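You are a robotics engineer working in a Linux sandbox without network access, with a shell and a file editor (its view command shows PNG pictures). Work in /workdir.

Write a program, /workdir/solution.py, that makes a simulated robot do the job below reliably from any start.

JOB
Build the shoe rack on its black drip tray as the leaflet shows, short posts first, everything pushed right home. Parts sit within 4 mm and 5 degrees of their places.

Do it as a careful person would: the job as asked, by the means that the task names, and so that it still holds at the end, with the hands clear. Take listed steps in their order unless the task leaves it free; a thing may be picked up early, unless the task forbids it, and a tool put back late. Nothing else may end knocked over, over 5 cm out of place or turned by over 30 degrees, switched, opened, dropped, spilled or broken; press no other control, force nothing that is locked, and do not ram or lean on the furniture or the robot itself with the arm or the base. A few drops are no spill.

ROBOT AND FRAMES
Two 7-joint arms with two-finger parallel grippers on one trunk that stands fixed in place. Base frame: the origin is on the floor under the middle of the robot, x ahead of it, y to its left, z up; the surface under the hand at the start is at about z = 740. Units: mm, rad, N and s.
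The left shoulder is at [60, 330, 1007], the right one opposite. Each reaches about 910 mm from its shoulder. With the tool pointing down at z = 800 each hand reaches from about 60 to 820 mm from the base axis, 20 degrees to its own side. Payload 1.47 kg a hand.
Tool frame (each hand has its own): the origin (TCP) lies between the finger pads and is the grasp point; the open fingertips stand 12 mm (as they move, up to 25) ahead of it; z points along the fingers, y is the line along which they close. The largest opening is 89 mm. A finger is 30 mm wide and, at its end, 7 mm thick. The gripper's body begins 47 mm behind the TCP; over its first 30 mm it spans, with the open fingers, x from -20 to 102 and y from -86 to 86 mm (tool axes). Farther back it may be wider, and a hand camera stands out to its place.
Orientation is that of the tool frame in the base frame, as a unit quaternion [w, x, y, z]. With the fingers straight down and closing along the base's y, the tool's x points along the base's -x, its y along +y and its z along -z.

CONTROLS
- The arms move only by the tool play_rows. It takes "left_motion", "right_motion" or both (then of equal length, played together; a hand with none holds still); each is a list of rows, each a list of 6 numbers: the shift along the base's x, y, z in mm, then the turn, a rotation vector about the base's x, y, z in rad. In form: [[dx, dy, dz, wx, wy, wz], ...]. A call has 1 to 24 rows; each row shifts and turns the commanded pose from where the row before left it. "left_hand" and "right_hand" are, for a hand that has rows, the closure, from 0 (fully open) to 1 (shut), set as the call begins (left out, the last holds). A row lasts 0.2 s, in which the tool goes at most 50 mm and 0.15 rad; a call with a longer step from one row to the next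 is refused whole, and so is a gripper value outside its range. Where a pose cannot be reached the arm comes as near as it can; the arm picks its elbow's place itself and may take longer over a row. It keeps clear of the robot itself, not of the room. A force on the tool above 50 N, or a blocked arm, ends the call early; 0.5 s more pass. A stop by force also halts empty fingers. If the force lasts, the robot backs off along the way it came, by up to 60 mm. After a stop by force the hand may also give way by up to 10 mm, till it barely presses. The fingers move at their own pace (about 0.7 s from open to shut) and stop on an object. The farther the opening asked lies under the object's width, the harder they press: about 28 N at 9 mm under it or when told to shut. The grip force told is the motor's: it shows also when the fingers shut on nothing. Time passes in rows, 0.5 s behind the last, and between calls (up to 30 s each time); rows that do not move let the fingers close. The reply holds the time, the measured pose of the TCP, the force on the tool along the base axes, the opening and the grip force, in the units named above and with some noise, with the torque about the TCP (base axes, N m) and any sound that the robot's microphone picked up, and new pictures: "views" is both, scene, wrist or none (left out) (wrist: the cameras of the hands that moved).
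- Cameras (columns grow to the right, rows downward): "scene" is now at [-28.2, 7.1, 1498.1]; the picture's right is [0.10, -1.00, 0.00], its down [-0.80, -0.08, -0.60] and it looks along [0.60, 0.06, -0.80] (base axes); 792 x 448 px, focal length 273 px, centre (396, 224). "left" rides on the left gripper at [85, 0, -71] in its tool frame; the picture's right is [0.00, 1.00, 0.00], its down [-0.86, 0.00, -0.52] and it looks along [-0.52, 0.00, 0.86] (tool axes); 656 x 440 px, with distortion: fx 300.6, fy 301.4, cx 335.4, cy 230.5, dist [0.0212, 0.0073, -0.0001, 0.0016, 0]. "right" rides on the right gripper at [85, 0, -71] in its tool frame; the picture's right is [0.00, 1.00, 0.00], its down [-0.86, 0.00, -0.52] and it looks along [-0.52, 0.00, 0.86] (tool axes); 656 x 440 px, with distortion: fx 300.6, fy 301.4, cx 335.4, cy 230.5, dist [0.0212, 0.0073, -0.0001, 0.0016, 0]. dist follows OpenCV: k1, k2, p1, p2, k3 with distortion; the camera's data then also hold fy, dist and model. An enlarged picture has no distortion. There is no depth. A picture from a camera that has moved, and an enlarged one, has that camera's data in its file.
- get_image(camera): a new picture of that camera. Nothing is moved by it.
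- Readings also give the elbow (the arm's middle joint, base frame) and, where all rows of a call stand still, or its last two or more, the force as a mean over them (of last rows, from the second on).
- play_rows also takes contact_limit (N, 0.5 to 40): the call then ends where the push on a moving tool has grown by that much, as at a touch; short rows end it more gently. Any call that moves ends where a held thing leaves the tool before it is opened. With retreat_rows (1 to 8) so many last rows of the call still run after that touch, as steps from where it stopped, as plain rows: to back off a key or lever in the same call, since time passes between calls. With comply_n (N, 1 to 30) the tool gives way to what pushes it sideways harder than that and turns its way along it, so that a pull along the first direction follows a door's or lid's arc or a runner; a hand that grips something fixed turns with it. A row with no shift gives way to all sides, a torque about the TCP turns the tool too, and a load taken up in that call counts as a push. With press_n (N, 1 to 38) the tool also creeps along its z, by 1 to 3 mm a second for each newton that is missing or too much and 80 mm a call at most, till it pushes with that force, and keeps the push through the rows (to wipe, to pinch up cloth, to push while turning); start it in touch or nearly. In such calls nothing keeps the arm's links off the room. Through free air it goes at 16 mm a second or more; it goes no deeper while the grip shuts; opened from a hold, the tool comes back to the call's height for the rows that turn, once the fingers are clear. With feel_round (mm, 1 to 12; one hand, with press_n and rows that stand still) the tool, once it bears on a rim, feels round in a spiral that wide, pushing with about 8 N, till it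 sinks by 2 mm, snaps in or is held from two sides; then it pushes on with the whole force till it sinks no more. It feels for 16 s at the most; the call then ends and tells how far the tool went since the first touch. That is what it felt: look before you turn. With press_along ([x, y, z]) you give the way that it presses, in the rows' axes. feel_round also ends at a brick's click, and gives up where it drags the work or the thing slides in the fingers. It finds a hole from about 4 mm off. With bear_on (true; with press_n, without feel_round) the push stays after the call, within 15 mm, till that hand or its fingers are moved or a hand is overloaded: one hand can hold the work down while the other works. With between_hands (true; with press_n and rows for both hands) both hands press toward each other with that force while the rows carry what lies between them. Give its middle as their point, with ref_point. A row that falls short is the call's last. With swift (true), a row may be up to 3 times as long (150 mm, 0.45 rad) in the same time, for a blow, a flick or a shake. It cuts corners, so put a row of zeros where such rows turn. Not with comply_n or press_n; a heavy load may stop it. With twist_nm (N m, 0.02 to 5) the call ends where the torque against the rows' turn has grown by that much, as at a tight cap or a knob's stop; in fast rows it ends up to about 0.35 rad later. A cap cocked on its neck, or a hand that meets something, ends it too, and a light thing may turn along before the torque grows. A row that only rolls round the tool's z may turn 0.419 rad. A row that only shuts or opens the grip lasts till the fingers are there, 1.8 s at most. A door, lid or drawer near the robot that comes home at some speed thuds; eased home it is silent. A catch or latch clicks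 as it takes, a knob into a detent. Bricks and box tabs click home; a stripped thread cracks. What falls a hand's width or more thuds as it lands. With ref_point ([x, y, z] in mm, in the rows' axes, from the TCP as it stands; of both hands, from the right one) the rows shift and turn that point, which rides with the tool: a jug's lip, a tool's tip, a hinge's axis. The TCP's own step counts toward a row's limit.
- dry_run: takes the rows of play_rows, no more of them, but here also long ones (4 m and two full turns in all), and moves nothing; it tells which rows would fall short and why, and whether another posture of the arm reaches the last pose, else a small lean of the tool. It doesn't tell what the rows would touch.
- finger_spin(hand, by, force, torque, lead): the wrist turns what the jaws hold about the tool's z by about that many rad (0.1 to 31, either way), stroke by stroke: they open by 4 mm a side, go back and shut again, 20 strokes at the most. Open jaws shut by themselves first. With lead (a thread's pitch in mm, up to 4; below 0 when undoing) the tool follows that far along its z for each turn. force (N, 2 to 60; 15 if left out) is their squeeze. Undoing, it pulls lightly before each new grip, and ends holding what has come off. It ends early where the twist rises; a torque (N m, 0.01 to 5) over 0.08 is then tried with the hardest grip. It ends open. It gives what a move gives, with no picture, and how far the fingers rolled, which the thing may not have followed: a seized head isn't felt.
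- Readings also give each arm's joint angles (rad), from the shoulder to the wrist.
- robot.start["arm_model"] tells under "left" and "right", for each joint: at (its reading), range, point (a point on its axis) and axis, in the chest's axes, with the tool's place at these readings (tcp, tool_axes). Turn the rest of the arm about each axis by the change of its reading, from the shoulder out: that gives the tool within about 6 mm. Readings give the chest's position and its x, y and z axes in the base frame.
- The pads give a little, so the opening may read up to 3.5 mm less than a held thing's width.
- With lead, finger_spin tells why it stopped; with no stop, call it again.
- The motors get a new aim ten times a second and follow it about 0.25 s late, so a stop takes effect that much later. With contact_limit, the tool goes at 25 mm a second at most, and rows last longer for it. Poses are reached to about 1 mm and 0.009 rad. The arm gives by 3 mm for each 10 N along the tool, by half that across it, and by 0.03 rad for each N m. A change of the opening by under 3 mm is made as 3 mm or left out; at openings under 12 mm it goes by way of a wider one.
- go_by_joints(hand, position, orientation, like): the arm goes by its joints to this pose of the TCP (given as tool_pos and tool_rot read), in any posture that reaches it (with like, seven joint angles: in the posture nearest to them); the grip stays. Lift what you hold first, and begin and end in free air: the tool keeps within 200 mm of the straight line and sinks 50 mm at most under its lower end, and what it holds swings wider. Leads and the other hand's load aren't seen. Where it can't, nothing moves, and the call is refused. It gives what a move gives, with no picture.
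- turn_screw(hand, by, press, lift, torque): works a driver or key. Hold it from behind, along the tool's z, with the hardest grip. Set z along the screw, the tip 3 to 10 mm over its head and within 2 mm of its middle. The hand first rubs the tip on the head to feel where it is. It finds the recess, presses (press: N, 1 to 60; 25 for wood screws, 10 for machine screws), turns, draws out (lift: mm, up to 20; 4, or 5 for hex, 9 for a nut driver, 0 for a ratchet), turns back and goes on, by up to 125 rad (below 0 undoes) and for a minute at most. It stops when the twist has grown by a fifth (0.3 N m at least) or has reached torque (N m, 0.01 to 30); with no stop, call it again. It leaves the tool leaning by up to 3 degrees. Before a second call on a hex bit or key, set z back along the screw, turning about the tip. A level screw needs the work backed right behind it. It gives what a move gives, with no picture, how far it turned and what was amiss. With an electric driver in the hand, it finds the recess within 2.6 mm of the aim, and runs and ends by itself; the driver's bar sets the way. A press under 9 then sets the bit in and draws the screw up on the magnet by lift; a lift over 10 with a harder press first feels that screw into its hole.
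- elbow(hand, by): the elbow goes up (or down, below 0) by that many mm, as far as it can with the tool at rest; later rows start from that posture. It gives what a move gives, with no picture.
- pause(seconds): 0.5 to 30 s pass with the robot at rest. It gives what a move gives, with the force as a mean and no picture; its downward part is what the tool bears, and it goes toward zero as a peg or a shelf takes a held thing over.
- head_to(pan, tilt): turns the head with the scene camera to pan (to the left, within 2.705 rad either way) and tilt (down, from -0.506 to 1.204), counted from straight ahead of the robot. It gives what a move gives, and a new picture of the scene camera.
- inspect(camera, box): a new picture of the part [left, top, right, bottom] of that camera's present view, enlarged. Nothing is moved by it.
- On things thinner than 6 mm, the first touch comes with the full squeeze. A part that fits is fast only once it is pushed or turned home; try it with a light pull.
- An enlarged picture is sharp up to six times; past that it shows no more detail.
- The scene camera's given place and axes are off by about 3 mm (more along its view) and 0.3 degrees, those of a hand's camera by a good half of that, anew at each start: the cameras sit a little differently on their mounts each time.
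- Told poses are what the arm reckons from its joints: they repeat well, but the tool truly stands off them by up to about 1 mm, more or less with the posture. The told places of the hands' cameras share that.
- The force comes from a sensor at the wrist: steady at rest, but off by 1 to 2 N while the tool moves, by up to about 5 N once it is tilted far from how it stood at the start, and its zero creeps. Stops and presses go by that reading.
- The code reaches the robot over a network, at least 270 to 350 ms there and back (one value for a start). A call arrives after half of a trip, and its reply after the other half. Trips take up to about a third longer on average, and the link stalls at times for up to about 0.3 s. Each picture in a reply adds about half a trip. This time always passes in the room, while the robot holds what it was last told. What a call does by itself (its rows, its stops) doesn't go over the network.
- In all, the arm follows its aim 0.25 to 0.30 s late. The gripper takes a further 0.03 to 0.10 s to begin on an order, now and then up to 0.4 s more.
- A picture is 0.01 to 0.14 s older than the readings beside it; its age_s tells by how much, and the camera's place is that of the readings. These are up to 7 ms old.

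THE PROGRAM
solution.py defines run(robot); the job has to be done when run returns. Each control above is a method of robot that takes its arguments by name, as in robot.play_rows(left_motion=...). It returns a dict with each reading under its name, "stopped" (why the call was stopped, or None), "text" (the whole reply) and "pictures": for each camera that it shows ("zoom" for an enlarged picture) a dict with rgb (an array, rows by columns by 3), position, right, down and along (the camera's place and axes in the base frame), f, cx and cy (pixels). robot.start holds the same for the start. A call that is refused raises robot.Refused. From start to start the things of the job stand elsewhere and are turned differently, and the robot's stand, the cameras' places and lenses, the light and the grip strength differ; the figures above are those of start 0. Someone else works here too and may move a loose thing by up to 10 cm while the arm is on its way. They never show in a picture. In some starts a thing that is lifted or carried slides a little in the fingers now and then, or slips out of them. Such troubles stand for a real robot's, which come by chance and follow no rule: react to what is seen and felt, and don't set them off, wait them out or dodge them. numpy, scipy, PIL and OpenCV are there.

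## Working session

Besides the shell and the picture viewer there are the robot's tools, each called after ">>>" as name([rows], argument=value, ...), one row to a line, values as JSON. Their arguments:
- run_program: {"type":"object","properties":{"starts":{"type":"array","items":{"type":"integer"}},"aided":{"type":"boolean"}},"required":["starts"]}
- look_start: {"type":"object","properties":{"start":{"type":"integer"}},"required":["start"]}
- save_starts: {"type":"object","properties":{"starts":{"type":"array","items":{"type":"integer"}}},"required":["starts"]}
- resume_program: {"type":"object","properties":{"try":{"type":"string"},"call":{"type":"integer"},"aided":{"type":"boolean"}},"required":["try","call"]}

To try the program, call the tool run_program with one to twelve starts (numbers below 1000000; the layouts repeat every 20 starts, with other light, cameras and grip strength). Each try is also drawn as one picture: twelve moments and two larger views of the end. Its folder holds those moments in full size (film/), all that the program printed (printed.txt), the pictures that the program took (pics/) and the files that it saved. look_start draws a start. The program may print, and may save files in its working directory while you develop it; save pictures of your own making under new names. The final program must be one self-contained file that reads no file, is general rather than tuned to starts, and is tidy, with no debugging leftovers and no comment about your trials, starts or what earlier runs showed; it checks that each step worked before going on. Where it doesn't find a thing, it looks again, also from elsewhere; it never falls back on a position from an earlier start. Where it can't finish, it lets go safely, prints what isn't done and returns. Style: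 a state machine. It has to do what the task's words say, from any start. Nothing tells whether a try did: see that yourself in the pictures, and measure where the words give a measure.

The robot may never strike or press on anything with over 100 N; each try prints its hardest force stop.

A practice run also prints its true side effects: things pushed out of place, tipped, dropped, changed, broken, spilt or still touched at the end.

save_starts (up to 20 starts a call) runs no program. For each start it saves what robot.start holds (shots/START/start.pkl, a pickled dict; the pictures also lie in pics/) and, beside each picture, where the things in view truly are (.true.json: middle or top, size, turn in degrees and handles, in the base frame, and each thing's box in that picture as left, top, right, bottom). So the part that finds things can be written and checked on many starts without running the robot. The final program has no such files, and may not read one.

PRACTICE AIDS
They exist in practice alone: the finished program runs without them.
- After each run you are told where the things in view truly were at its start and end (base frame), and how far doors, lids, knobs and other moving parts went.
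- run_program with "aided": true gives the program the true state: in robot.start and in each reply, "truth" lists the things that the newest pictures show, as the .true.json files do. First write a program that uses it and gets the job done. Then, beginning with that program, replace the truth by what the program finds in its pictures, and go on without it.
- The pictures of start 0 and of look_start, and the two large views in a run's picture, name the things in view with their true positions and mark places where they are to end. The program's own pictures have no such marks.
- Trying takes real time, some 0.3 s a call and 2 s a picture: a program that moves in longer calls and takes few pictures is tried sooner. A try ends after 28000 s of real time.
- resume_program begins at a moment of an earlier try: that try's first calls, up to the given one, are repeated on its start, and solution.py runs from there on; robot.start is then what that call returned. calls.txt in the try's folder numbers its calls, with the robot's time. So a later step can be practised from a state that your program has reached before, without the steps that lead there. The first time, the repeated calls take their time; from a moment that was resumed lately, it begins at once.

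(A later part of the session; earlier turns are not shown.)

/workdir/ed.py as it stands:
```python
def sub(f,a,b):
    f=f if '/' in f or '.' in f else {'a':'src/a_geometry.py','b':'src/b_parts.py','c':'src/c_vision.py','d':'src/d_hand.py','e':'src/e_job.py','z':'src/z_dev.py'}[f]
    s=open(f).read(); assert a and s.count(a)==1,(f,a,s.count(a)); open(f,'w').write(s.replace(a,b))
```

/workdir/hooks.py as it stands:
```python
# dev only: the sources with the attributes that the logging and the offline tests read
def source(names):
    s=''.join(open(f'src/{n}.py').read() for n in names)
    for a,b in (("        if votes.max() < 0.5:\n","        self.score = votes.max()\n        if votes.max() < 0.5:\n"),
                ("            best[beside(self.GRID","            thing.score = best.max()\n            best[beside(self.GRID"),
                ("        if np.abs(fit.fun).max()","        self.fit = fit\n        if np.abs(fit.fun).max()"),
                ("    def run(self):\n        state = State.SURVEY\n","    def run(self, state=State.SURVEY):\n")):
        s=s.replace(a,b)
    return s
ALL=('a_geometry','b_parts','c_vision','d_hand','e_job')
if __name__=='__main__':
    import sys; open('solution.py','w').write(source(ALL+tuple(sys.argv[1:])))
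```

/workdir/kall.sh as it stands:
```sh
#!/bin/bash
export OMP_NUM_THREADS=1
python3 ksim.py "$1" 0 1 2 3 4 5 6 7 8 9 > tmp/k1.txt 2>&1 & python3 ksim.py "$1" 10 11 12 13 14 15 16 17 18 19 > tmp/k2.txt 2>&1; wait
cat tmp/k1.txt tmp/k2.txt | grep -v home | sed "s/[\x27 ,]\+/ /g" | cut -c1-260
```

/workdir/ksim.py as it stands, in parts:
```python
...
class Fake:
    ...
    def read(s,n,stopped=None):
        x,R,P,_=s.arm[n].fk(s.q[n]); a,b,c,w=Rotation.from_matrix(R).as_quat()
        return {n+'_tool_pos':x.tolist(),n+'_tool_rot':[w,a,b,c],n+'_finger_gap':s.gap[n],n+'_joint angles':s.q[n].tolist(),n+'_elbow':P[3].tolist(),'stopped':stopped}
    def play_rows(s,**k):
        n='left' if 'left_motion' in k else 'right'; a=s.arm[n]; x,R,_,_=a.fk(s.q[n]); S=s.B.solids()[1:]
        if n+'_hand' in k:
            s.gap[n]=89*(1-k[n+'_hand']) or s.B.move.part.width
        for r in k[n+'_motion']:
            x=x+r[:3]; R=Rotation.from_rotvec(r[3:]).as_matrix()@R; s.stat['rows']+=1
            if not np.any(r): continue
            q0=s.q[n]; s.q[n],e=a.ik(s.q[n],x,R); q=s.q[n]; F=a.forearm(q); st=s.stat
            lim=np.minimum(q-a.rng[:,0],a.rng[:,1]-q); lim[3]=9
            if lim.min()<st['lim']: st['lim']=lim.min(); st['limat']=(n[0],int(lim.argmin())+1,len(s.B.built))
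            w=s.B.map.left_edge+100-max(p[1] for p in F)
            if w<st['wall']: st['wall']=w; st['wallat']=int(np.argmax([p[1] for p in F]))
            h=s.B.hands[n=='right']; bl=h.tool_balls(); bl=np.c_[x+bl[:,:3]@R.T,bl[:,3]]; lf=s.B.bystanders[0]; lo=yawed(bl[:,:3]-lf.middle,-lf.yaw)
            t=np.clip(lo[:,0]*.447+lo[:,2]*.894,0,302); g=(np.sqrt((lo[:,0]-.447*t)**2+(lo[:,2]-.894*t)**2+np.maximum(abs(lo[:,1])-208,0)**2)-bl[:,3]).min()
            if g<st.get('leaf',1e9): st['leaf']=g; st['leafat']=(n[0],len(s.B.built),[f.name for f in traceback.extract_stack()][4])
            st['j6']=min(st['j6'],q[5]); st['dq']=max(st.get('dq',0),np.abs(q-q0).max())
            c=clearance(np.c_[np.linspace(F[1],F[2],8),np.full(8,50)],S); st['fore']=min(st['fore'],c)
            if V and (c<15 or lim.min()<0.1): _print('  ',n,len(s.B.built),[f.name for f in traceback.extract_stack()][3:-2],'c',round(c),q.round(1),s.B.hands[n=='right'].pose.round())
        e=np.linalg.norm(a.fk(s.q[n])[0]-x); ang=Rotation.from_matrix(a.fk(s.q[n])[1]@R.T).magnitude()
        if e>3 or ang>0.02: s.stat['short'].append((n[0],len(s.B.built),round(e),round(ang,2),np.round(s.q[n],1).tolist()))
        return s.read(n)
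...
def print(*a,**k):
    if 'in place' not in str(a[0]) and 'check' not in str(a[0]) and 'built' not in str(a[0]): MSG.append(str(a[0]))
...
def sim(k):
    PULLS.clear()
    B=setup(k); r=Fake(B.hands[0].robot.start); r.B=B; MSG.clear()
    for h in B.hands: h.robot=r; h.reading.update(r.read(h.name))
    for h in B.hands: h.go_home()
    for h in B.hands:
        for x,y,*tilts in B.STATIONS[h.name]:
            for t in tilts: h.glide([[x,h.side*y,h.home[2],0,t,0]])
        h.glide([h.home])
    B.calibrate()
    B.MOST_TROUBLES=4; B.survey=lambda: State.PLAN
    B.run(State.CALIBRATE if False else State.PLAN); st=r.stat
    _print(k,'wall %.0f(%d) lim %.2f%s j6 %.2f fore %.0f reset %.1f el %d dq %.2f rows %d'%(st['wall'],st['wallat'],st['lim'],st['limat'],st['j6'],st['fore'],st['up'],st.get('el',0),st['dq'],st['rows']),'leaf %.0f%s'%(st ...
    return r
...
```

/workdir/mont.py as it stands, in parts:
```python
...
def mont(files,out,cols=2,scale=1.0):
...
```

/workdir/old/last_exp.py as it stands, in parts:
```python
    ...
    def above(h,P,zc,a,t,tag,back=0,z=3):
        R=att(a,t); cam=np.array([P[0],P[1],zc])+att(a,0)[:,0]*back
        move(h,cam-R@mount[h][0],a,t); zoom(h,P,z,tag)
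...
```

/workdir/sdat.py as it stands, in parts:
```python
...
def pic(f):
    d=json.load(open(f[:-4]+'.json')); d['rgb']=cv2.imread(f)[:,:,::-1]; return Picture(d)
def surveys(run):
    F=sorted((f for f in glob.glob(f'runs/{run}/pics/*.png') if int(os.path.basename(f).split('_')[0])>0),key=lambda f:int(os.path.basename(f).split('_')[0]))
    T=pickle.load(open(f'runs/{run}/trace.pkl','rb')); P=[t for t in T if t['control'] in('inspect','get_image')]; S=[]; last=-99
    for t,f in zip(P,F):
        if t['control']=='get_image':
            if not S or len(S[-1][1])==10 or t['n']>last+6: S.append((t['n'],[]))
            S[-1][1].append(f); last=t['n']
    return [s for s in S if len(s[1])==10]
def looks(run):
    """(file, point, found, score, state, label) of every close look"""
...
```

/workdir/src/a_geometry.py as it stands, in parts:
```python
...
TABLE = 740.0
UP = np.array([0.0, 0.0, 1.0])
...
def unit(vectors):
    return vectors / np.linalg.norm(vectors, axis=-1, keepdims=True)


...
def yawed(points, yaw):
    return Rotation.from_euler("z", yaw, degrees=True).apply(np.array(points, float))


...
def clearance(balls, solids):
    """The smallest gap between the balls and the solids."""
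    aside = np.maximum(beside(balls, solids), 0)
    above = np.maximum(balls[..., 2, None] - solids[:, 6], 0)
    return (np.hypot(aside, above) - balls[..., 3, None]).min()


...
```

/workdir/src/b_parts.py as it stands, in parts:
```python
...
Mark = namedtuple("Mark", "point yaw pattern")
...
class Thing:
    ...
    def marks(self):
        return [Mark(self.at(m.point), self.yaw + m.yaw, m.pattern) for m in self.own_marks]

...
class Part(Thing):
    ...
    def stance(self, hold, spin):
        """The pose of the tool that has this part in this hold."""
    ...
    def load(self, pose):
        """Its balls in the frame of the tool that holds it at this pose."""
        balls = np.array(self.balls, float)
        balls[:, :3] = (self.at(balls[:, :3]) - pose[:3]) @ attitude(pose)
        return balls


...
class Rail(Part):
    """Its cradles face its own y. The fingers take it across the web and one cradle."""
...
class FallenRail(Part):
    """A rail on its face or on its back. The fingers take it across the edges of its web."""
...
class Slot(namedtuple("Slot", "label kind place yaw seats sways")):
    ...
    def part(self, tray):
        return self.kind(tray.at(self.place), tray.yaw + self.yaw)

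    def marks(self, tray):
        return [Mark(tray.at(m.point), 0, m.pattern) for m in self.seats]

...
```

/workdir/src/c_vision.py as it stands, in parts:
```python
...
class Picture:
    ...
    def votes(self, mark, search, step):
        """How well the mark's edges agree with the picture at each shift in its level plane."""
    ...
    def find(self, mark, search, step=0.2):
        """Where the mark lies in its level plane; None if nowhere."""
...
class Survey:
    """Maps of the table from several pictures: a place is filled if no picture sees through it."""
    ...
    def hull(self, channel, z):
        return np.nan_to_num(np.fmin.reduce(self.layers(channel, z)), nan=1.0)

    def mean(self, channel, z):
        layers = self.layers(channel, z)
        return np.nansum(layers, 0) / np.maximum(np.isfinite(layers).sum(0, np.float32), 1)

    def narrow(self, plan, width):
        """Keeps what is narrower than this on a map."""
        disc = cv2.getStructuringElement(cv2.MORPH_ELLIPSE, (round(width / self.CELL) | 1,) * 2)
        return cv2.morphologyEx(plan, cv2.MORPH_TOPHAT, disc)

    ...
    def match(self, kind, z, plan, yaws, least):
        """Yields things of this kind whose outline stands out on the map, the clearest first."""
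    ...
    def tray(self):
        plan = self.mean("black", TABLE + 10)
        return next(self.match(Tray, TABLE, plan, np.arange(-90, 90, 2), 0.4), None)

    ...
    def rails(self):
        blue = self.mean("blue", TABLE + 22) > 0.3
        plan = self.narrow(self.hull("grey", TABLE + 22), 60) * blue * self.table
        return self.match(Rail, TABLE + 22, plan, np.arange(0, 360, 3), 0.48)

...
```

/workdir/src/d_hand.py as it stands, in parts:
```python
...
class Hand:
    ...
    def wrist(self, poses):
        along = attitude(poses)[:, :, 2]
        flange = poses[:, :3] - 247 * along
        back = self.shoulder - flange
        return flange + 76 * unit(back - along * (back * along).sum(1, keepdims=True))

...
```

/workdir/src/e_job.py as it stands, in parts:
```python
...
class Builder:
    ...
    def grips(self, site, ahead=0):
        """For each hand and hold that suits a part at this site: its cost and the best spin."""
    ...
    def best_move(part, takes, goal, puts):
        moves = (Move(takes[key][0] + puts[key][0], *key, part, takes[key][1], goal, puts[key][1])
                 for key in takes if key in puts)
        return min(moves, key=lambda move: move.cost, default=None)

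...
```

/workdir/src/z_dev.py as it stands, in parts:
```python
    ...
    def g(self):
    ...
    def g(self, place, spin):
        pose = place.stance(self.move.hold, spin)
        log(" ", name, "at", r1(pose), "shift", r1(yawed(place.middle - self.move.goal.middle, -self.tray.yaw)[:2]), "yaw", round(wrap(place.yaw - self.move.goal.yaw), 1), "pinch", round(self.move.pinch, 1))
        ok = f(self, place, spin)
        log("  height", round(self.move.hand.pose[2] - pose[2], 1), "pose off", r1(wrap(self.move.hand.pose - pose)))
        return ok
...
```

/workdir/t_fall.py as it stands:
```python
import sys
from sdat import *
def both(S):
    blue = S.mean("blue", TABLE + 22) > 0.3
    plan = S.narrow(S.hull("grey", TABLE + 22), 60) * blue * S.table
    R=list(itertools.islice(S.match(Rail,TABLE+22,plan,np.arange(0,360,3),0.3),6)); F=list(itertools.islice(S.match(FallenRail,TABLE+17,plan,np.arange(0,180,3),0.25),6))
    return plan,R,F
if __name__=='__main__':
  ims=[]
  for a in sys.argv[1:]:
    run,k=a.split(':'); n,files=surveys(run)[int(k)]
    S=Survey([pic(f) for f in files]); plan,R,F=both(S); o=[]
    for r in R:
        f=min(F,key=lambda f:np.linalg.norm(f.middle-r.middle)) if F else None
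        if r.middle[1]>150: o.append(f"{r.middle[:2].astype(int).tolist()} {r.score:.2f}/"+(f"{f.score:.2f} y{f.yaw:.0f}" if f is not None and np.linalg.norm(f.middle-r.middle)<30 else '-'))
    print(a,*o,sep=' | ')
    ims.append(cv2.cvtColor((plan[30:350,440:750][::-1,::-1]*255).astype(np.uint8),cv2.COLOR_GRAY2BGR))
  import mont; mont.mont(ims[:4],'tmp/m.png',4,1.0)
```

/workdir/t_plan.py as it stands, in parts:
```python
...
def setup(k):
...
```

```bash
cd /workdir && nproc && cat slides.py && python3 slides.py 4 runs/019_* runs/020_* runs/022_* 2>&1 | cut -c1-200 | head -40; grep -h SAG runs/022_*/log.txt; (./kall.sh - > tmp/kall_base.txt 2>&1 &)
```

```text
2
# in-hand motion of every carried part (aided runs), in the tool frame
import sys,pickle,hooks; exec(hooks.source(hooks.ALL[:2]))
def carries(run):
    T=pickle.load(open(f'runs/{run}/trace.pkl','rb')); out=[]; cur=None
    for k,t in enumerate(T):
        if not t['load']:
            cur=None; continue
        if cur is None: cur=[T[k-1]]; out.append(cur)
        cur.append(t)
    return out
def track(c):
    o=[]; last=None
    for t in c:
        L=[x for x in t['truth'] or [] if 'tray' not in x['name']]
        if not L or t['control']=='inspect': continue
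        R=attitude(t['pose']); rel=[((np.array(x['centre'])-t['pose'][:3])@R,x) for x in L]
        if last is None:
            r,x=min(rel,key=lambda r:np.linalg.norm(r[0]*[1,4,1])); name=x['name']; first=r
            if abs(r[1])>8 or np.linalg.norm(r)>70 or abs(c[1]['gap']-(26 if 'rail' in name else 16))>3: return []
        else:
            rel=[r for r in rel if r[1]['name']==name]
            if not rel: continue
            r,x=min(rel,key=lambda r:np.linalg.norm(r[0]-last))
            if np.linalg.norm(r-last)>25: continue
        last=r; o.append((t,r-first,x))
    return o
if __name__=='__main__':
  for run in sys.argv[2:]:
    run=run.replace('runs/','')
    for c in carries(run):
        o=track(c); free=[e for e in o if e[0]['state']!='seat' or abs((e[0]['force'] or [0,0,0])[2])<2.5]
        if free and max(np.linalg.norm(e[1]) for e in free)>float(sys.argv[1]):
            s=[]; last=np.zeros(3)
            for t,d,x in o:
                if np.linalg.norm(d-last)>1.7: s.append(f"#{t['n']}{t['state'][0]}({t['clock']-c[0]['clock']:.0f}s){d.round().astype(int).tolist()}t{x.get('tilt')}".replace(' ','')); last=d
            print(run[4:],o[0][2]['name'],'tilt%.0f grip %s'%(c[0]['pose'][4],c[1]['grip']),*s[:7])
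start203 side rail tilt25 grip 28.4 #231a(3s)[-1,1,3]t0
start203 side rail tilt25 grip 28.3 #495a(11s)[-6,0,9]t0 #508p(54s)[-7,0,12]t1
start205 side rail tilt25 grip 27.7 #542a(3s)[-4,-1,6]t0 #543a(5s)[-4,0,9]t1 #562p(82s)[-4,-1,6]t0
start219 side rail tilt25 grip 10.3 #198f(1s)[-7,0,17]t0 #199a(3s)[-8,-9,17]t3
start219 side rail tilt37 grip 21.7 #267a(8s)[-3,-2,4]t1
start219 side rail tilt25 grip 22.1 #604a(10s)[-2,1,0]t0 #607a(14s)[-3,0,3]t0
start328 side rail tilt-12 grip 27.8 #187a(17s)[0,0,4]t24 #190s(25s)[0,-1,9]t3
start329 side rail tilt25 grip 28.1 #187a(7s)[-1,0,3]t0 #189a(10s)[-2,0,7]t5
start329 side rail tilt25 grip 27.8 #225s(12s)[-2,-1,5]t0
start331 long post tilt22 grip 25.5 #388f(1s)[-9,0,23]t0 #390a(6s)[-22,0,17]t20 #395p(14s)[-31,-1,11]t22 #398p(24s)[-32,0,9]t25 #399p(27s)[-35,0,6]t29 #400p(30s)[-38,0,0]t35
start331 long post tilt32 grip 28.1 #458f(1s)[-8,-1,12]t0 #465s(17s)[-9,0,11]t2 #474p(74s)[-9,0,9]t3
start336 side rail tilt25 grip 26.2 #457a(10s)[-1,0,5]t5 #463s(18s)[0,0,3]t2 #464s(21s)[1,0,1]t0
start339 side rail tilt12 grip 27.8 #549a(7s)[-1,0,2]t1 #551a(9s)[-1,0,5]t1
start203 side rail tilt25 grip 28.1 #226a(6s)[-1,0,2]t0 #229a(10s)[-3,0,6]t0
start445 side rail tilt-12 grip 28.2 #191a(8s)[0,0,5]t27
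start445 long post tilt22 grip 14.4 #417f(1s)[0,0,4]t0
start450 side rail tilt0 grip 28.3 #789a(8s)[0,2,3]t14 #790a(10s)[-2,1,9]t16
start453 long post tilt22 grip 27.9 #417f(1s)[-7,0,17]t1
  part was [432.9, 188.7, 815.0] 0.0 gap 15.6 SAG 28
  part was [343.5, 189.3, 815.0] 0.0 gap 15.5 SAG 18
```

```bash
cd /workdir && cat resume.py sdat.py src/x_held.py; python3 fin.py runs/022_* 2>&1 | cut -c1-200
```

```text
# usage: resume.py RUN CALL STATE  -> appends the snapshot to solution.py (build with z_dev first)
import sys,pickle
S=pickle.load(open(f'runs/{sys.argv[1]}/snaps.pkl','rb'))
k=(int(sys.argv[2]),sys.argv[3])
open('solution.py','a').write(f"\nRESUME = {(k[0],k[1],S[k])!r}\n")
# survey data sets: groups of 10 full wrist pictures from run folders, with the truth of tubes
import glob,json,pickle,re,os
import hooks; exec(hooks.source(hooks.ALL[:3]))
def pic(f):
    d=json.load(open(f[:-4]+'.json')); d['rgb']=cv2.imread(f)[:,:,::-1]; return Picture(d)
def surveys(run):
    F=sorted((f for f in glob.glob(f'runs/{run}/pics/*.png') if int(os.path.basename(f).split('_')[0])>0),key=lambda f:int(os.path.basename(f).split('_')[0]))
    T=pickle.load(open(f'runs/{run}/trace.pkl','rb')); P=[t for t in T if t['control'] in('inspect','get_image')]; S=[]; last=-99
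    for t,f in zip(P,F):
        if t['control']=='get_image':
            if not S or len(S[-1][1])==10 or t['n']>last+6: S.append((t['n'],[]))
            S[-1][1].append(f); last=t['n']
    return [s for s in S if len(s[1])==10]
def looks(run):
    """(file, point, found, score, state, label) of every close look"""
    F=sorted((f for f in glob.glob(f'runs/{run}/pics/*.png') if int(os.path.basename(f).split('_')[0])>0),key=lambda f:int(os.path.basename(f).split('_')[0]))
    T=pickle.load(open(f'runs/{run}/trace.pkl','rb')); P=[t for t in T if t['control'] in('inspect','get_image')]
    file={t['n']:(f,t) for t,f in zip(P,F)}; out=[]; label=None; yaw=None
    for l in open(f'runs/{run}/log.txt'):
        m=re.match(r'  move (.*?) (left|right) Hold.*?\) \[.*?\] (-?\d+) ',l)
        if m: label=m.group(1)
        m=re.match(r'    #(\d+) (sight|not found) (\[.*?\]).* score ([\d.]+)',l)
        if m and int(m.group(1)) in file:
            f,t=file[int(m.group(1))]; out.append(dict(file=f,point=np.array(eval(m.group(3))),found=m.group(2)=='sight',score=float(m.group(4)),state=t['state'],label=label,truth=t['truth'],run=run))
    return out
def tube_looks(runs):
    D=[]
    for r in runs:
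        L=looks(r); tubes=[]
        for t in pickle.load(open(f'runs/{r}/trace.pkl','rb')):
            tubes=[x for x in t['truth'] or [] if 'tube' in x['name'] and x['centre'][2]<770]
            if tubes: break
        t=max(tubes,key=lambda t:t['centre'][1]); c=np.array(t['centre'],float)
        for e in L:
            if e['point'][2]==760:
                a=yawed(e['point']-c,-t['yaw']); e['yaw']=t['yaw']+(180 if a[0]<0 else 0); e['along']=abs(a[0]); D.append(e)
    return D


def run(robot):
    ROBOT[0] = robot
    B = Builder(robot)
    try:
        B.survey(); B.calibrate(); B.count_posts()
        hand, rng, data = B.hands[0], np.random.default_rng(int(abs(B.tray.middle[0] * 7 + B.tray.middle[1]))), []
        for post in sorted((p for p in B.loose if isinstance(p, Post)), key=lambda p: p.middle[1])[1:]:
            grips = B.grips(post)
            keys = [k for k in grips if k[0] is hand and grips[k][0] < 4]
            if not keys: continue
            first = True
            for n in range(3):
                key = keys[rng.integers(len(keys))]
                B.move = move = Move(0, hand, key[1], post, grips[key][1], post, grips[key][1])
                if first:
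                    B.pin_down(post, post.marks(), B.look(post.marks(), post.stance(move.hold, move.take)), 2.5); first = False
                dz = [0, rng.uniform(5, 16), rng.uniform(16, 28 if type(post) is ShortPost else 40)][n]
                post.middle[2] += dz
                B.grasp()
                nominal = post.marks()[0].point - hand.pose[:3]
                post.middle[2] -= dz
                hand.glide([hand.pose + 15 * RISE])
                r = hand.call("get_image", camera="left")["pictures"]["left"]
                data.append(dict(pic=r, pose=hand.pose, dz=dz, cap=hand.pose[:3] + nominal, kind=post.name, err=hand.mount_error))
                hand.lower(hand.pose[2] - 15)
                hand.open_to(post.opening)
                hand.rise(B.solids())
                pickle.dump(data, open("held.pkl", "wb"))
    except Exception:
        _print(traceback.format_exc()[-900:])
    _print("clock", CLOCK[0], "calls", NCALL[0])
runs/022_start203 frsp:0,0,0/0 flsp:0,0,0/0 nrsp:-1,0,0/0 nlsp:-1,0,0/0 lrr:0,0,0/0 llr:0,0,0/0 frlp:0,1,0/0 fllp:-1,-1,0/0 nrlp:-1,0,0/0 nllp:-1,-1,0/0 urr:0,0,0/1 ulr:0,0,0/0 uft:-1,0,0/ umt:-1,0,0/
runs/022_start331 frsp:1,0,0/0 flsp:0,1,0/0 nrsp:1,-1,0/0 nlsp:0,0,0/0 lrr:2,0,0/0 llr:-1,0,0/0 frlp:1,0,0/0 fllp:0,0,0/0 nrlp:1,-1,0/0 nllp:-1,-1,0/0 urr:2,0,0/0 ulr:-1,-1,0/0 uft:1,0,0/ umt:0,0,0/ u
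runs/022_start441 frsp:-1,-1,0/0 flsp:1,-1,0/0 nrsp:-1,0,0/0 nlsp:1,1,0/0 lrr:0,1,0/0 llr:1,-1,0/0 frlp:0,0,0/0 fllp:1,-1,0/0 nrlp:0,0,0/0 nllp:1,1,0/0 urr:0,0,0/0 ulr:1,-1,0/1 uft:0,-1,0/ umt:0,-1,0/
runs/022_start442 frsp:0,0,0/0 flsp:0,0,0/0 nrsp:0,0,0/0 nlsp:1,0,0/0 lrr:1,0,0/0 llr:0,0,0/0 lft:0,0,0/ lmt:1,-1,0/ lnt:1,0,0/ frlp:0,0,0/0 fllp:1,-2,0/1 nrlp:1,-1,0/1 nllp:1,0,0/0 urr:1,-1,0/1 ulr:1
runs/022_start444 frsp:1,0,0/0 flsp:0,0,0/0 nrsp:1,0,0/0 nlsp:0,0,0/0 lrr:1,0,0/0 llr:0,0,0/0 lft:0,0,0/ frlp:1,1,0/0 fllp:0,0,0/0 nrlp:1,0,0/0 nllp:0,0,0/0 urr:1,0,0/1 ulr:0,0,0/0 umt:1,0,0/ unt:1,0,
runs/022_start445 frsp:1,1,0/0 flsp:-1,1,0/0 nrsp:1,-1,0/0 nlsp:-1,-1,0/0 lrr:1,0,0/0 llr:-1,1,0/0 frlp:1,2,0/1 fllp:-1,1,0/0 nrlp:1,0,0/0 nllp:-1,0,0/1 urr:1,1,0/1 ulr:-1,1,0/0 uft:0,2,0/ umt:0,1,0/ 
runs/022_start447 frsp:-1,-1,0/0 flsp:1,-1,0/0 nrsp:0,0,0/0 nlsp:1,0,0/0 lrr:0,1,0/0 llr:1,-1,0/0 lft:0,0,0/ frlp:0,0,0/0 fllp:1,-1,0/0 nrlp:0,1,0/0 nllp:2,1,0/0 urr:0,2,0/1 ulr:1,0,0/0 uft:0,1,0/ unt
runs/022_start450 frsp:1,1,0/0 flsp:-1,0,0/0 nrsp:1,0,0/0 nlsp:-1,-1,0/0 lrr:1,0,0/0 llr:0,0,0/0 frlp:1,2,0/0 fllp:0,0,0/0 nrlp:1,0,0/0 nllp:0,-2,0/0
runs/022_start453 frsp:-1,0,0/0 flsp:2,0,0/0 nrsp:-1,0,0/0 nlsp:2,0,0/0 lrr:0,0,0/0 llr:1,0,0/0 lft:0,-1,0/ lmt:1,-1,0/ lnt:1,-1,0/ frlp:-1,0,0/0 fllp:2,-1,0/0 nrlp:-1,0,0/0 nllp:2,0,0/0 urr:0,-1,0/0 
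runs/022_start454 frsp:0,-1,0/0 flsp:0,0,0/0 nrsp:0,-1,0/0 nlsp:0,0,0/0 lrr:0,-1,0/0 llr:1,-1,0/0 frlp:0,-1,0/0 fllp:1,-1,0/0 nrlp:0,-1,0/1 nllp:1,0,0/0 urr:0,-1,0/0 ulr:1,-1,0/1 uft:0,-1,0/ umt:0,-2,
runs/022_start457 frsp:-1,-1,0/0 flsp:1,-1,0/0 nrsp:-1,0,0/0 nlsp:1,0,0/0 lrr:-1,-1,0/1 llr:1,0,0/0 lmt:0,0,0/ frlp:-1,0,0/1 fllp:1,-2,0/0 nrlp:-1,1,0/1 nllp:1,0,0/0 urr:-1,1,0/1
runs/022_start458 frsp:0,0,0/0 flsp:0,0,0/0 nrsp:0,0,0/0 nlsp:0,0,0/0 lrr:0,0,0/0 llr:0,0,0/0 lft:-1,0,0/ frlp:0,1,0/0 fllp:0,-1,0/0 nrlp:0,-1,0/1 nllp:0,-1,0/0 urr:0,-1,0/0 ulr:0,-1,0/0 umt:0,-1,0/ u
```

```bash
cd /workdir && python3 - <<'EOF'
import re
s=open('sdat.py').read()
s=s.replace("if not S or len(S[-1][1])==10 or t['n']>last+6","if t['state']!='survey': continue\n            if not S or len(S[-1][1])==10 or t['n']>last+6")
open('sdat.py','w').write(s)
EOF
python3 t_fall.py 022_start450:1 022_start450:12 022_start457:1 022_start457:9 022_start450:5 022_start457:4 022_start450:0 022_start457:0 022_start447:0 022_start458:0 2>&1 | cut -c1-250; python3 - <<'EOF'
import pickle
st=pickle.load(open('/workdir/shots/2/start.pkl','rb')); print(st['arm_model']['right']['range'])
EOF
```

```text
022_start450:1 | [638, 300] 0.85/0.67 y0 | [612, 234] 0.85/0.65 y0 | [738, 388] 0.81/0.66 y174 | [474, 432] 0.58/0.78 y6 | [502, 458] 0.37/- | [772, 348] 0.31/0.29 y36
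022_start450:12 | [640, 300] 0.84/0.64 y0 | [474, 432] 0.58/0.78 y6 | [502, 458] 0.36/-
022_start457:1 | [508, 424] 0.87/0.60 y21 | [486, 310] 0.87/0.67 y0 | [298, 506] 0.83/0.64 y114 | [612, 494] 0.63/0.92 y153 | [650, 502] 0.34/- | [376, 372] 0.33/0.27 y120
022_start457:9 | [508, 424] 0.88/0.59 y24 | [612, 494] 0.60/0.89 y156 | [650, 502] 0.31/- | [496, 478] 0.31/- | [628, 460] 0.30/-
022_start450:5 | [640, 300] 0.85/0.67 y0 | [612, 234] 0.83/0.65 y0 | [738, 388] 0.79/0.68 y174 | [474, 432] 0.57/0.78 y6 | [502, 458] 0.36/- | [772, 348] 0.30/0.30 y36
022_start457:4 | [508, 424] 0.87/0.60 y21 | [612, 494] 0.59/0.88 y153 | [496, 478] 0.31/- | [628, 460] 0.30/-
022_start450:0 | [520, 490] 0.90/0.65 y0 | [640, 300] 0.84/0.66 y0 | [612, 234] 0.83/0.66 y0 | [738, 388] 0.79/0.68 y174 | [596, 434] 0.33/0.26 y150 | [772, 348] 0.30/0.29 y36
022_start457:0 | [508, 424] 0.88/0.61 y24 | [488, 310] 0.88/0.67 y0 | [298, 506] 0.83/0.64 y114 | [636, 540] 0.72/0.78 y162 | [656, 480] 0.36/0.31 y27 | [376, 370] 0.33/-
022_start447:0 | [626, 404] 0.86/0.60 y3 | [670, 468] 0.80/0.70 y0 | [684, 572] 0.77/0.69 y12 | [500, 700] 0.66/0.83 y174 | [662, 428] 0.31/-
022_start458:0 | [582, 462] 0.89/0.66 y0 | [584, 406] 0.88/0.63 y3 | [690, 558] 0.71/0.73 y171 | [598, 644] 0.68/0.83 y168 | [722, 508] 0.36/0.33 y36 | [560, 624] 0.33/-
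[[-3.05433, 3.05433], [-2.02458, 2.05949], [-3.05433, 3.05433], [-0.05236, 3.15905], [-3.05433, 3.05433], [-1.65806, 3.10669], [-3.05433, 3.05433]]
```

```bash
cd /workdir && cat mont.py | head -20; python3 - <<'EOF'
from sdat import *
import mont
ims=[]
for r in ('022_start450','022_start457','019_start203'):
    L=[e for e in looks(r) if not e['found'] and e['point'][2]==784]
    print(r,len(L),[ (e['point'].tolist(),e['score']) for e in L[:2]])
    ims+=[cv2.imread(e['file']) for e in L[:2]]
mont.mont(ims,'tmp/m.png',3,0.6)
EOF
cat tmp/kall_base.txt | cut -c1-120
```

```text
import sys,cv2,numpy as np
def mont(files,out,cols=2,scale=1.0):
    ims=[cv2.imread(f) if isinstance(f,str) else f for f in files]
    H=max(i.shape[0] for i in ims);W=max(i.shape[1] for i in ims)
    o=[]
    for f,i in zip(files,ims):
        c=np.zeros((H,W,3),np.uint8);c[:i.shape[0],:i.shape[1]]=i
        if isinstance(f,str): cv2.putText(c,f.split('/')[-1][:-4],(4,14),0,.5,(0,0,255),1)
        o.append(c)
    while len(o)%cols:o.append(np.zeros_like(o[0]))
    m=np.vstack([np.hstack(o[k:k+cols]) for k in range(0,len(o),cols)])
    if scale!=1:m=cv2.resize(m,None,fx=scale,fy=scale,interpolation=cv2.INTER_AREA if scale<1 else cv2.INTER_CUBIC)
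    cv2.imwrite(out,m)
if __name__=='__main__':
    mont(sys.argv[4:],sys.argv[1],int(sys.argv[2]),float(sys.argv[3]))
022_start450 24 [([376.5, 419.8, 784.0], 0.11), ([376.5, 419.8, 784.0], 0.18)]
022_start457 26 [([524.7, 540.5, 784.0], 0.1), ([524.7, 540.5, 784.0], 0.18)]
019_start203 24 [([486.8, 494.7, 784.0], 0.13), ([486.8, 494.7, 784.0], 0.13)]
```

View /workdir/tmp/m.png

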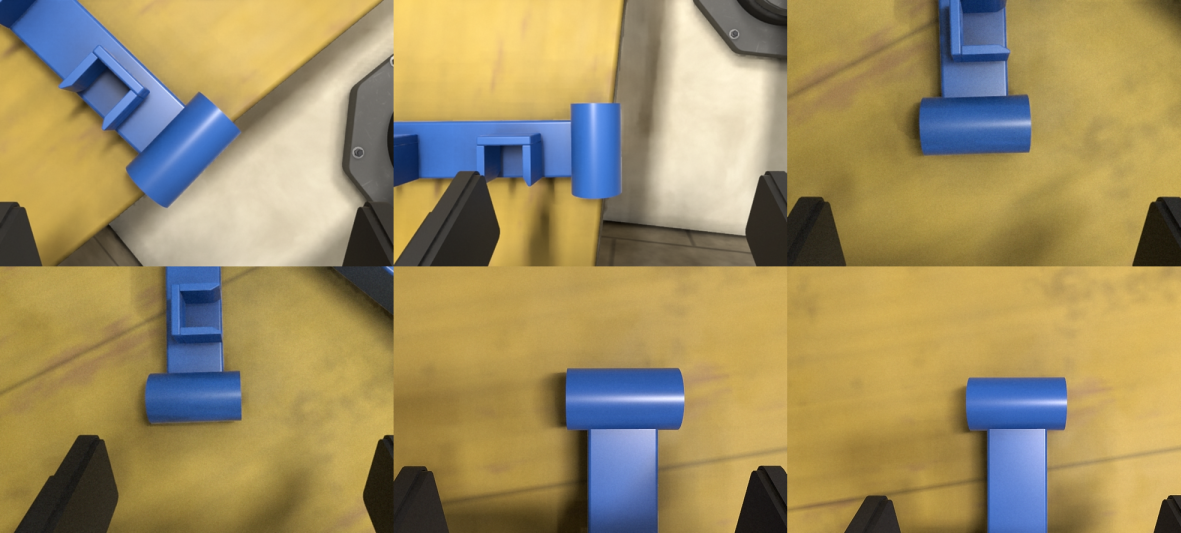

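```bash
cd /workdir && cat tmp/kall_base.txt | cut -c1-110; cat > tmp/e60.py <<'EOF'
from ed import sub
sub('b','''# Edges that a camera can pin down: points, the directions in which it gets brighter there, the
# colour channels that show them best, and the slant of view from which an edge hides its dark side.
Pattern = namedtuple("Pattern", "points brighter channels hiding_slant", defaults=[np.inf])
''','''# Edges that a camera can pin down: points, the directions in which it gets brighter there, the
# colour channels that show them best, how vaguely they are known, and the slant of view from which
# an edge hides its dark side.
Pattern = namedtuple("Pattern", "points brighter channels blur hiding_slant",
                     defaults=[0.3, np.inf])
''')
sub('b','''def tube_end():''','''def lines(*edges):
    """Straight edges, each from one point to another, and brighter on the left of that way."""
    points = [np.linspace(start, end, 16) for start, end in edges]
    brighter = [[unit(np.cross(UP, np.subtract(end, start)))] * 16 for start, end in edges]
    return Pattern(np.vstack(points), np.vstack(brighter), [0])


def tube_end():''')
sub('b','''TUBE_END = tube_end()
''','''TUBE_END = tube_end()
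LYING_SLEEVE = lines(((-9, 23, 0), (9, 23, 0)), ((12.5, 20, 0), (12.5, -20, 0)),
                     ((9, -23, 0), (-9, -23, 0)))._replace(blur=1.2)
CRADLE = lines(((8.4, 21, 0), (8.4, 5, 0)), ((-8.4, 5, 0), (-8.4, 21, 0)))._replace(channels=[2])
''')
sub('b','''    width, opening, half_height, tip_height = 28, 50, 17, -13
    shape = ((0, 0, 87, 13, 1, 17), *((x, 0, 11, 21, 1, 17) for x in (-98, 98)))
''','''    width, opening, half_height, tip_height = 27, 42, 17, -14.5
    shape = ((0, 0, 87, 13, 1, 17), *((x, 0, 11, 21, 1, 17) for x in (-98, 98)))
    own_marks = (Mark((-98, 0, 0), 180, LYING_SLEEVE), Mark((98, 0, 0), 0, LYING_SLEEVE))
''')
sub('c','(0, 0), 0.3 / step) + 20)','(0, 0), mark.pattern.blur / step) + 20)')
sub('c','''    def rails(self):
        blue = self.mean("blue", TABLE + 22) > 0.3
        plan = self.narrow(self.hull("grey", TABLE + 22), 60) * blue * self.table
        return self.match(Rail, TABLE + 22, plan, np.arange(0, 360, 3), 0.48)
''','''    def rails(self, kind):
        z = TABLE + kind.half_height
        plan = self.narrow(self.hull("grey", z), 60) * (self.mean("blue", z) > 0.3) * self.table
        return self.match(kind, z, plan, np.arange(0, 360, 3), 0.48)
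''')
EOF
python3 -c "exec(open('tmp/e60.py').read())" && cat > t_lie.py <<'EOF'
from sdat import *
import sys
for r,c,yaw in (('022_start450',(472,439),8),('022_start457',(619,503),154),('019_start203',None,None)):
    T=pickle.load(open(f'runs/{r}/trace.pkl','rb'))
    x=[x for t in T for x in t['truth'] or [] if 'rail' in x['name'] and x['centre'][2]==757][-1]
    f=FallenRail(x['centre'],x['yaw']-90); print(r,f.middle,f.yaw)
    for n,files in surveys(r)[-2:]:
        S=Survey([pic(p) for p in files]); print('  survey',[(yawed(g.middle-f.middle,-f.yaw)[:2].round(1).tolist(),g.yaw%180,round(float(g.score),2)) for g in S.rails(FallenRail) if np.linalg.norm(g.middle-f.middle)<60])
    L=[e for e in looks(r) if not e['found'] and e['point'][2]==784]
    for e in L[:4]:
        m=min(f.marks(),key=lambda m:np.linalg.norm(m.point-e['point'])); P=pic(e['file']); p=P.find(m,14); d=P.eye-m.point
        print('  ',None if p is None else yawed(p-m.point,-m.yaw)[:2].round(1),round(P.score,2),'slant',(d[:2]/d[2]).round(2),round(d[2]))
# upright rails
sc=[];cr=[]
for r in sorted(glob.glob('runs/022_*')):
    r=r[5:]; L=[e for e in looks(r) if e['found'] and e['point'][2]==784 and e['state']=='fetch']
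    for e in L[:8]:
        R=[x for x in e['truth'] if 'rail' in x['name']]; x=min(R,key=lambda x:abs(np.linalg.norm((np.array(x['centre'])-e['point'])[:2])-98))
        rail=Rail(x['centre']-yawed((4.5,0,0),x['yaw']),x['yaw']-90); s=np.sign(yawed(e['point']-rail.middle,-rail.yaw)[0])
        P=pic(e['file']); sc.append(P.votes(Mark(e['point']-27*UP,rail.yaw+(s<0)*180,LYING_SLEEVE),14,0.4).max())
        cr.append([P.votes(Mark(e['point']+yawed((-38*s,0,-8),rail.yaw),rail.yaw+fl,CRADLE),3,0.2).max() for fl in(0,180)])
print('upright as lying',np.percentile(sc,[50,90,100]).round(2)); print('cradle',np.percentile(cr,[0,10,50,90,100],axis=0).round(2).T)
EOF
python3 t_lie.py
```

```text
022_start450 [472. 439. 757.] 8.0
  survey [([2.4, 2.7], 6.0, 0.82)]
  survey [([2.4, 2.7], 6.0, 0.83)]
   [-3.7 -5.9] 0.57 slant [ 0.04 -0.04] 166
   [-4.6 -5. ] 0.55 slant [-0.07 -0.11] 161
   [-3.3 -5.9] 0.57 slant [ 0.04 -0.04] 164
   [-4.6 -5. ] 0.54 slant [-0.07 -0.1 ] 161
022_start457 [619. 503. 757.] -26.0
  survey [([-0.5, -1.3], 156.0, 0.92)]
  survey [([-0.5, -1.3], 156.0, 0.92)]
   [0.3 1.3] 0.52 slant [-0.02 -0.03] 162
   [0.8 1.3] 0.58 slant [-0.11 -0.09] 161
   [0.6 1.1] 0.54 slant [-0.02 -0.07] 161
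   [0.6 1.1] 0.59 slant [-0.11 -0.14] 162
019_start203 [389. 498. 757.] -9.0
  survey [([-3.3, 1.5], 171.0, 0.93)]
  survey [([-3.3, 1.5], 171.0, 0.92)]
   None 0.4 slant [0.01 0.09] 161
   [-2.5  1. ] 0.51 slant [-0.1 -0. ] 161
   None 0.4 slant [0.02 0.08] 162
   [-2.7  0.9] 0.5 slant [-0.11  0.  ] 161
upright as lying [0.32 0.36 0.39]
cradle [[0.   0.33 0.48 0.58 0.62]
 [0.01 0.03 0.07 0.14 0.27]]
```

```bash
cd /workdir && cat > tmp/e61.py <<'EOF'
from ed import sub
sub('b','''# colour channels that show them best, how vaguely they are known, and the slant of view from which
# an edge hides its dark side.
Pattern = namedtuple("Pattern", "points brighter channels blur hiding_slant",
                     defaults=[0.3, np.inf])
''','''# colour channels that show them best, and the slant of view from which an edge hides its dark side.
Pattern = namedtuple("Pattern", "points brighter channels hiding_slant", defaults=[np.inf])
''')
sub('b','''def lines(*edges):
    """Straight edges, each from one point to another, and brighter on the left of that way."""
    points = [np.linspace(start, end, 16) for start, end in edges]
    brighter = [[unit(np.cross(UP, np.subtract(end, start)))] * 16 for start, end in edges]
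    return Pattern(np.vstack(points), np.vstack(brighter), [0])


''','''def cradle_mouth():
    """The inner edges of a cradle's walls, which only show from above."""
    points = np.array([(x, y, 0) for x in (-8.4, 8.4) for y in range(5, 22)])
    return Pattern(points, np.sign(points * [1, 0, 0]), [2])


''')
sub('b','''LYING_SLEEVE = lines(((-9, 23, 0), (9, 23, 0)), ((12.5, 20, 0), (12.5, -20, 0)),
                     ((9, -23, 0), (-9, -23, 0)))._replace(blur=1.2)
CRADLE = lines(((8.4, 21, 0), (8.4, 5, 0)), ((-8.4, 5, 0), (-8.4, 21, 0)))._replace(channels=[2])
''','''CRADLE = cradle_mouth()
''')
sub('b','''    own_marks = (Mark((-98, 0, 0), 180, LYING_SLEEVE), Mark((98, 0, 0), 0, LYING_SLEEVE))
''','')
sub('c','(0, 0), mark.pattern.blur / step) + 20)','(0, 0), 0.3 / step) + 20)')
EOF
python3 -c "exec(open('tmp/e61.py').read())"; cat tmp/k1.txt tmp/k2.txt | sed "s/[\x27 ,]\+/ /g" | cut -c1-120; pgrep -f ksim | wc -l
```

```text
0 wall 82(1) lim 0.21( r 2 15) j6 0.63 fore 59 reset 0.3 el 3 dq 0.24 rows 2420 leaf 37( l 5 look ) pulls [] []
1 wall 69(1) lim 0.20( r 1 6) j6 0.15 fore 75 reset 0.2 el 21 dq 0.33 rows 2401 leaf 37( r 0 fake_sight ) pulls [ r0:40/
2 wall 111(1) lim 0.20( r 7 8) j6 0.07 fore 39 reset 0.4 el 12 dq 0.38 rows 2446 leaf 53( l 4 look ) pulls [ l4:80/15 ] 
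3 wall 69(1) lim 0.19( l 1 13) j6 0.36 fore 78 reset 0.3 el 22 dq 0.31 rows 2383 leaf 79( l 4 look ) pulls [] []
4 wall 78(1) lim 0.23( r 2 15) j6 0.57 fore 68 reset 0.3 el 9 dq 0.26 rows 2441 leaf 123( l 14 rise ) pulls [] []
5 wall 96(1) lim 0.25( l 2 10) j6 0.55 fore 69 reset 0.1 el 2 dq 0.34 rows 2500 leaf 43( l 5 look ) pulls [] [( r 17 13 
6 wall 126(1) lim 0.23( r 2 17) j6 0.60 fore 30 reset 0.5 el 9 dq 0.22 rows 2421 leaf 70( l 5 rise ) pulls [] []
7 wall 160(2) lim 0.24( l 2 10) j6 0.14 fore 11 reset 0.5 el 4 dq 0.28 rows 2349 leaf 37( l 5 look ) pulls [] []
8 wall 75(1) lim 0.33( l 7 13) j6 0.60 fore 73 reset 0.2 el 4 dq 0.26 rows 2410 leaf 36( l 5 look ) pulls [] []
9 wall 109(1) lim 0.21( r 2 6) j6 0.70 fore 66 reset 0.3 el 1 dq 0.27 rows 2234 leaf 70( l 5 look ) pulls [] []
home [-1.98 1.13 2.35 2.02 -0.84 1.81 0.38] [ -4. 573. 1167.]
10 wall 69(1) lim 0.31( r 2 17) j6 0.41 fore 71 reset 0.5 el 12 dq 0.28 rows 2508 leaf 40( l 5 rise ) pulls [ l4:80/43 ]
11 wall 74(1) lim 0.38( r 2 7) j6 0.40 fore 71 reset 0.2 el 12 dq 0.28 rows 2420 leaf 36( l 4 look ) pulls [] []
12 wall 69(1) lim 0.34( r 2 8) j6 -0.00 fore 66 reset 0.3 el 10 dq 0.31 rows 2570 leaf 73( r 4 look ) pulls [] []
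13 wall 72(1) lim 0.22( r 2 16) j6 0.13 fore 72 reset 0.4 el 13 dq 0.29 rows 2237 leaf 53( l 4 look ) pulls [ l4:40/24 ]
14 wall 69(1) lim 0.33( r 2 7) j6 -0.09 fore 69 reset 0.3 el 17 dq 0.31 rows 2402 leaf 65( r 15 rise ) pulls [] []
15 wall 79(1) lim 0.22( r 2 6) j6 0.51 fore 63 reset 0.2 el 7 dq 0.24 rows 2395 leaf 64( l 5 look ) pulls [] []
16 wall 120(1) lim 0.16( r 7 17) j6 0.54 fore 37 reset 0.2 el 6 dq 0.25 rows 2437 leaf 39( l 5 look ) pulls [] []
17 wall 69(1) lim 0.18( r 7 7) j6 0.12 fore 70 reset 0.3 el 27 dq 0.26 rows 2527 leaf 38( l 0 fake_sight ) pulls [ l4:13
18 wall 119(1) lim 0.25( l 2 12) j6 0.55 fore 79 reset 0.3 el 1 dq 0.25 rows 2294 leaf 61( l 5 look ) pulls [] []
19 wall 69(1) lim 0.16( l 1 14) j6 0.28 fore 68 reset 0.2 el 22 dq 0.26 rows 2386 leaf 41( l 4 look ) pulls [] []
home [-1.98 1.13 2.36 2.02 -0.84 1.81 0.38] [ -4. 573. 1166.]
0
```

```bash
cd /workdir && cat > t_cross.py <<'EOF'
exec(open('t_plan.py').read().split("if __name__")[0])
if sys.argv[1]!='-': exec(sys.argv[1])
for k in map(int,sys.argv[2:]):
    B=setup(k); o=[]
    while B.todo:
        try: B.plan()
        except Trouble as e: o.append(str(e)); break
        m=B.move; h=m.hand; B.loose.remove(m.part)
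        w=[h.wrist(p.stance(m.hold,s)[None])[0] for p,s in((m.part,m.take),(m.goal,m.put))]
        cross=max(-h.side*p[1] for p in w)
        if cross>60 or not m.slot: o.append(f"{''.join(x[0] for x in m.slot.label.split()) if m.slot else 'DETOUR'}:{h.name[0]}{cross:.0f}/{m.cost:.1f}")
        if m.slot: B.built.append(B.todo.pop(0))
        else: B.loose.append(m.goal)
    print(k,B.tray.middle[:2],*o,flush=True)
EOF
(OMP_NUM_THREADS=1 python3 t_cross.py - 0 1 2 3 4 5 6 7 8 9 > tmp/k1.txt & OMP_NUM_THREADS=1 python3 t_cross.py - 10 11 12 13 14 15 16 17 18 19 > tmp/k2.txt; wait); cat tmp/k1.txt tmp/k2.txt
```

```text
0 [579.  95.] nlsp:r121/0.9 frlp:r114/0.0 nrlp:r137/0.1
1 [535.   3.] lrr:l75/1.8 frlp:r142/0.0 nllp:r102/0.0 urr:l79/0.2
2 [485. 169.] nlsp:r130/1.3 frlp:r141/0.0 nrlp:r99/0.0 nllp:r129/0.5 unt:l175/0.7
3 [531.   7.] lrr:l88/1.9 frlp:r125/0.0 nrlp:r84/0.0 nllp:r148/0.1 urr:l92/1.2
4 [617.  64.] frlp:r78/0.1
5 [687. 124.] nrsp:r91/1.2 DETOUR:l-9/0.1
6 [592. 162.] frsp:r98/0.9 nrsp:r159/0.9 frlp:r151/0.1
7 [658. 167.] nrlp:r69/0.1
8 [635.  88.] frlp:r100/0.1
9 [645.  98.] frlp:r70/0.1
10 [675.   4.] DETOUR:l-457/4.1 lrr:l90/1.1 DETOUR:l-295/6.0 urr:l96/1.8
11 [590.  40.] frlp:r117/0.0 nrlp:r75/0.0 urr:l63/4.7
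12 [670.  11.] DETOUR:l161/1.1 DETOUR:l161/1.8
13 [530.  42.] frlp:r121/0.0 nllp:r80/0.0
14 [551.  53.]
15 [582. 102.] nlsp:r114/0.9 frlp:r113/0.0 nrlp:r73/0.0
16 [586.  95.] nlsp:r83/1.1 frlp:r88/0.0 nllp:r82/0.2
17 [499.  63.] nlsp:r63/1.1 frlp:r141/0.0 fllp:r60/0.5 nrlp:r97/0.0 nllp:r62/0.0
18 [610. 160.] frlp:r97/0.0 nrlp:r121/0.1
19 [554.  10.] lrr:l103/0.5 frlp:r80/0.0 urr:l113/0.6
```

```bash
cd /workdir && python3 - <<'EOF'
s=open('ksim.py').read()
old="""c=clearance(np.c_[np.linspace(F[1],F[2],8),np.full(8,50)],S); st['fore']=min(st['fore'],c)"""
new="""cs=[clearance(np.r_[p,50][None],S) for p in np.linspace(F[1],F[2],8)]; c=min(cs)
            if c<st['fore']: st['fore']=c; st['foreat']=(n[0],len(s.B.built),[f.name for f in traceback.extract_stack()][4:6],int(np.argmin(cs)),np.round(np.r_[F[2],F[1]]).astype(int).tolist())"""
assert old in s
s=s.replace(old,new).replace("'leaf %.0f%s'","st['foreat'],'leaf %.0f%s'")
open('ksim.py','w').write(s)
EOF
export OMP_NUM_THREADS=1; (python3 ksim.py - 2 7 > tmp/k1.txt 2>&1 & python3 ksim.py - 6 16 > tmp/k2.txt 2>&1; wait); cat tmp/k1.txt tmp/k2.txt | grep -v home | cut -c1-220; python3 - <<'EOF'
exec(open('t_plan.py').read().split("if __name__")[0])
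for k in (2,6,7,16,17,18):
    B=setup(k); B.built=B.todo[:15]; B.todo=B.todo[15:]; B.loose=[p for p in B.loose if type(p) is Tube][3:]
    for a,sl in enumerate(B.todo):
        g=sl.part(B.tray); puts=B.grips(g,a)
        print(k,sl.label,[[ (lambda m:m and round(m.cost,1))(B.best_move(p,{q:v for q,v in B.grips(p).items() if q[0] is h},g,puts)) for p in B.loose] for h in B.hands])
EOF
```

```text
2 wall 111(1) lim 0.20('r', 7, 8) j6 0.07 fore 39 reset 0.4 el 12 dq 0.38 rows 2446 ('l', 17, ['look', 'fake_sight'], 3, [379, -224, 978, 284, 83, 1097]) leaf 53('l', 4, 'look') pulls ['l4:80/15'] []
7 wall 160(2) lim 0.24('l', 2, 10) j6 0.14 fore 11 reset 0.5 el 4 dq 0.28 rows 2349 ('l', 15, ['grasp', 'lower'], 7, [489, -30, 940, 281, 89, 1185]) leaf 37('l', 5, 'look') pulls [] []
6 wall 126(1) lim 0.23('r', 2, 17) j6 0.60 fore 30 reset 0.5 el 9 dq 0.22 rows 2421 ('l', 15, ['grasp', 'lower'], 6, [409, -35, 999, 397, 267, 1159]) leaf 70('l', 5, 'rise') pulls [] []
16 wall 120(1) lim 0.16('r', 7, 17) j6 0.54 fore 37 reset 0.2 el 6 dq 0.25 rows 2437 ('l', 15, ['look', 'fake_sight'], 7, [463, -85, 1076, 376, 232, 1171]) leaf 39('l', 5, 'look') pulls [] []
2 upper far tube [[np.float64(1.6), np.float64(2.3), np.float64(2.5)], [np.float64(1.4), np.float64(2.8), np.float64(2.6)]]
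2 upper middle tube [[np.float64(1.6), np.float64(2.3), np.float64(2.5)], [np.float64(1.4), np.float64(2.5), np.float64(2.6)]]
2 upper near tube [[np.float64(1.6), np.float64(2.2), np.float64(2.5)], [np.float64(1.4), np.float64(2.3), np.float64(2.4)]]
6 upper far tube [[np.float64(2.2), None, None], [np.float64(1.9), np.float64(2.6), np.float64(1.9)]]
6 upper middle tube [[np.float64(2.2), None, None], [np.float64(1.5), np.float64(2.2), np.float64(1.5)]]
6 upper near tube [[np.float64(2.2), None, None], [np.float64(1.3), np.float64(1.9), np.float64(1.2)]]
7 upper far tube [[np.float64(4.2), None, None], [np.float64(2.6), np.float64(2.9), np.float64(2.5)]]
7 upper middle tube [[np.float64(3.8), None, None], [np.float64(2.0), np.float64(2.7), np.float64(2.0)]]
7 upper near tube [[np.float64(3.8), None, None], [np.float64(1.7), np.float64(2.3), np.float64(1.7)]]
16 upper far tube [[np.float64(3.0), None, None], [np.float64(1.8), np.float64(2.4), np.float64(1.8)]]
16 upper middle tube [[np.float64(2.9), None, None], [np.float64(1.4), np.float64(2.1), np.float64(1.4)]]
16 upper near tube [[np.float64(2.9), None, None], [np.float64(1.3), np.float64(1.9), np.float64(1.3)]]
17 upper far tube [[np.float64(2.4), None, None], [np.float64(1.7), np.float64(2.5), np.float64(1.6)]]
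17 upper middle tube [[np.float64(2.4), None, None], [np.float64(1.4), np.float64(2.3), np.float64(1.4)]]
17 upper near tube [[np.float64(2.4), None, None], [np.float64(1.4), np.float64(2.2), np.float64(1.4)]]
18 upper far tube [[np.float64(4.4), None, None], [np.float64(2.0), np.float64(2.6), np.float64(2.0)]]
18 upper middle tube [[np.float64(4.2), None, None], [np.float64(1.7), np.float64(2.3), np.float64(1.7)]]
18 upper near tube [[np.float64(4.2), None, None], [np.float64(1.3), np.float64(2.0), np.float64(1.3)]]
```

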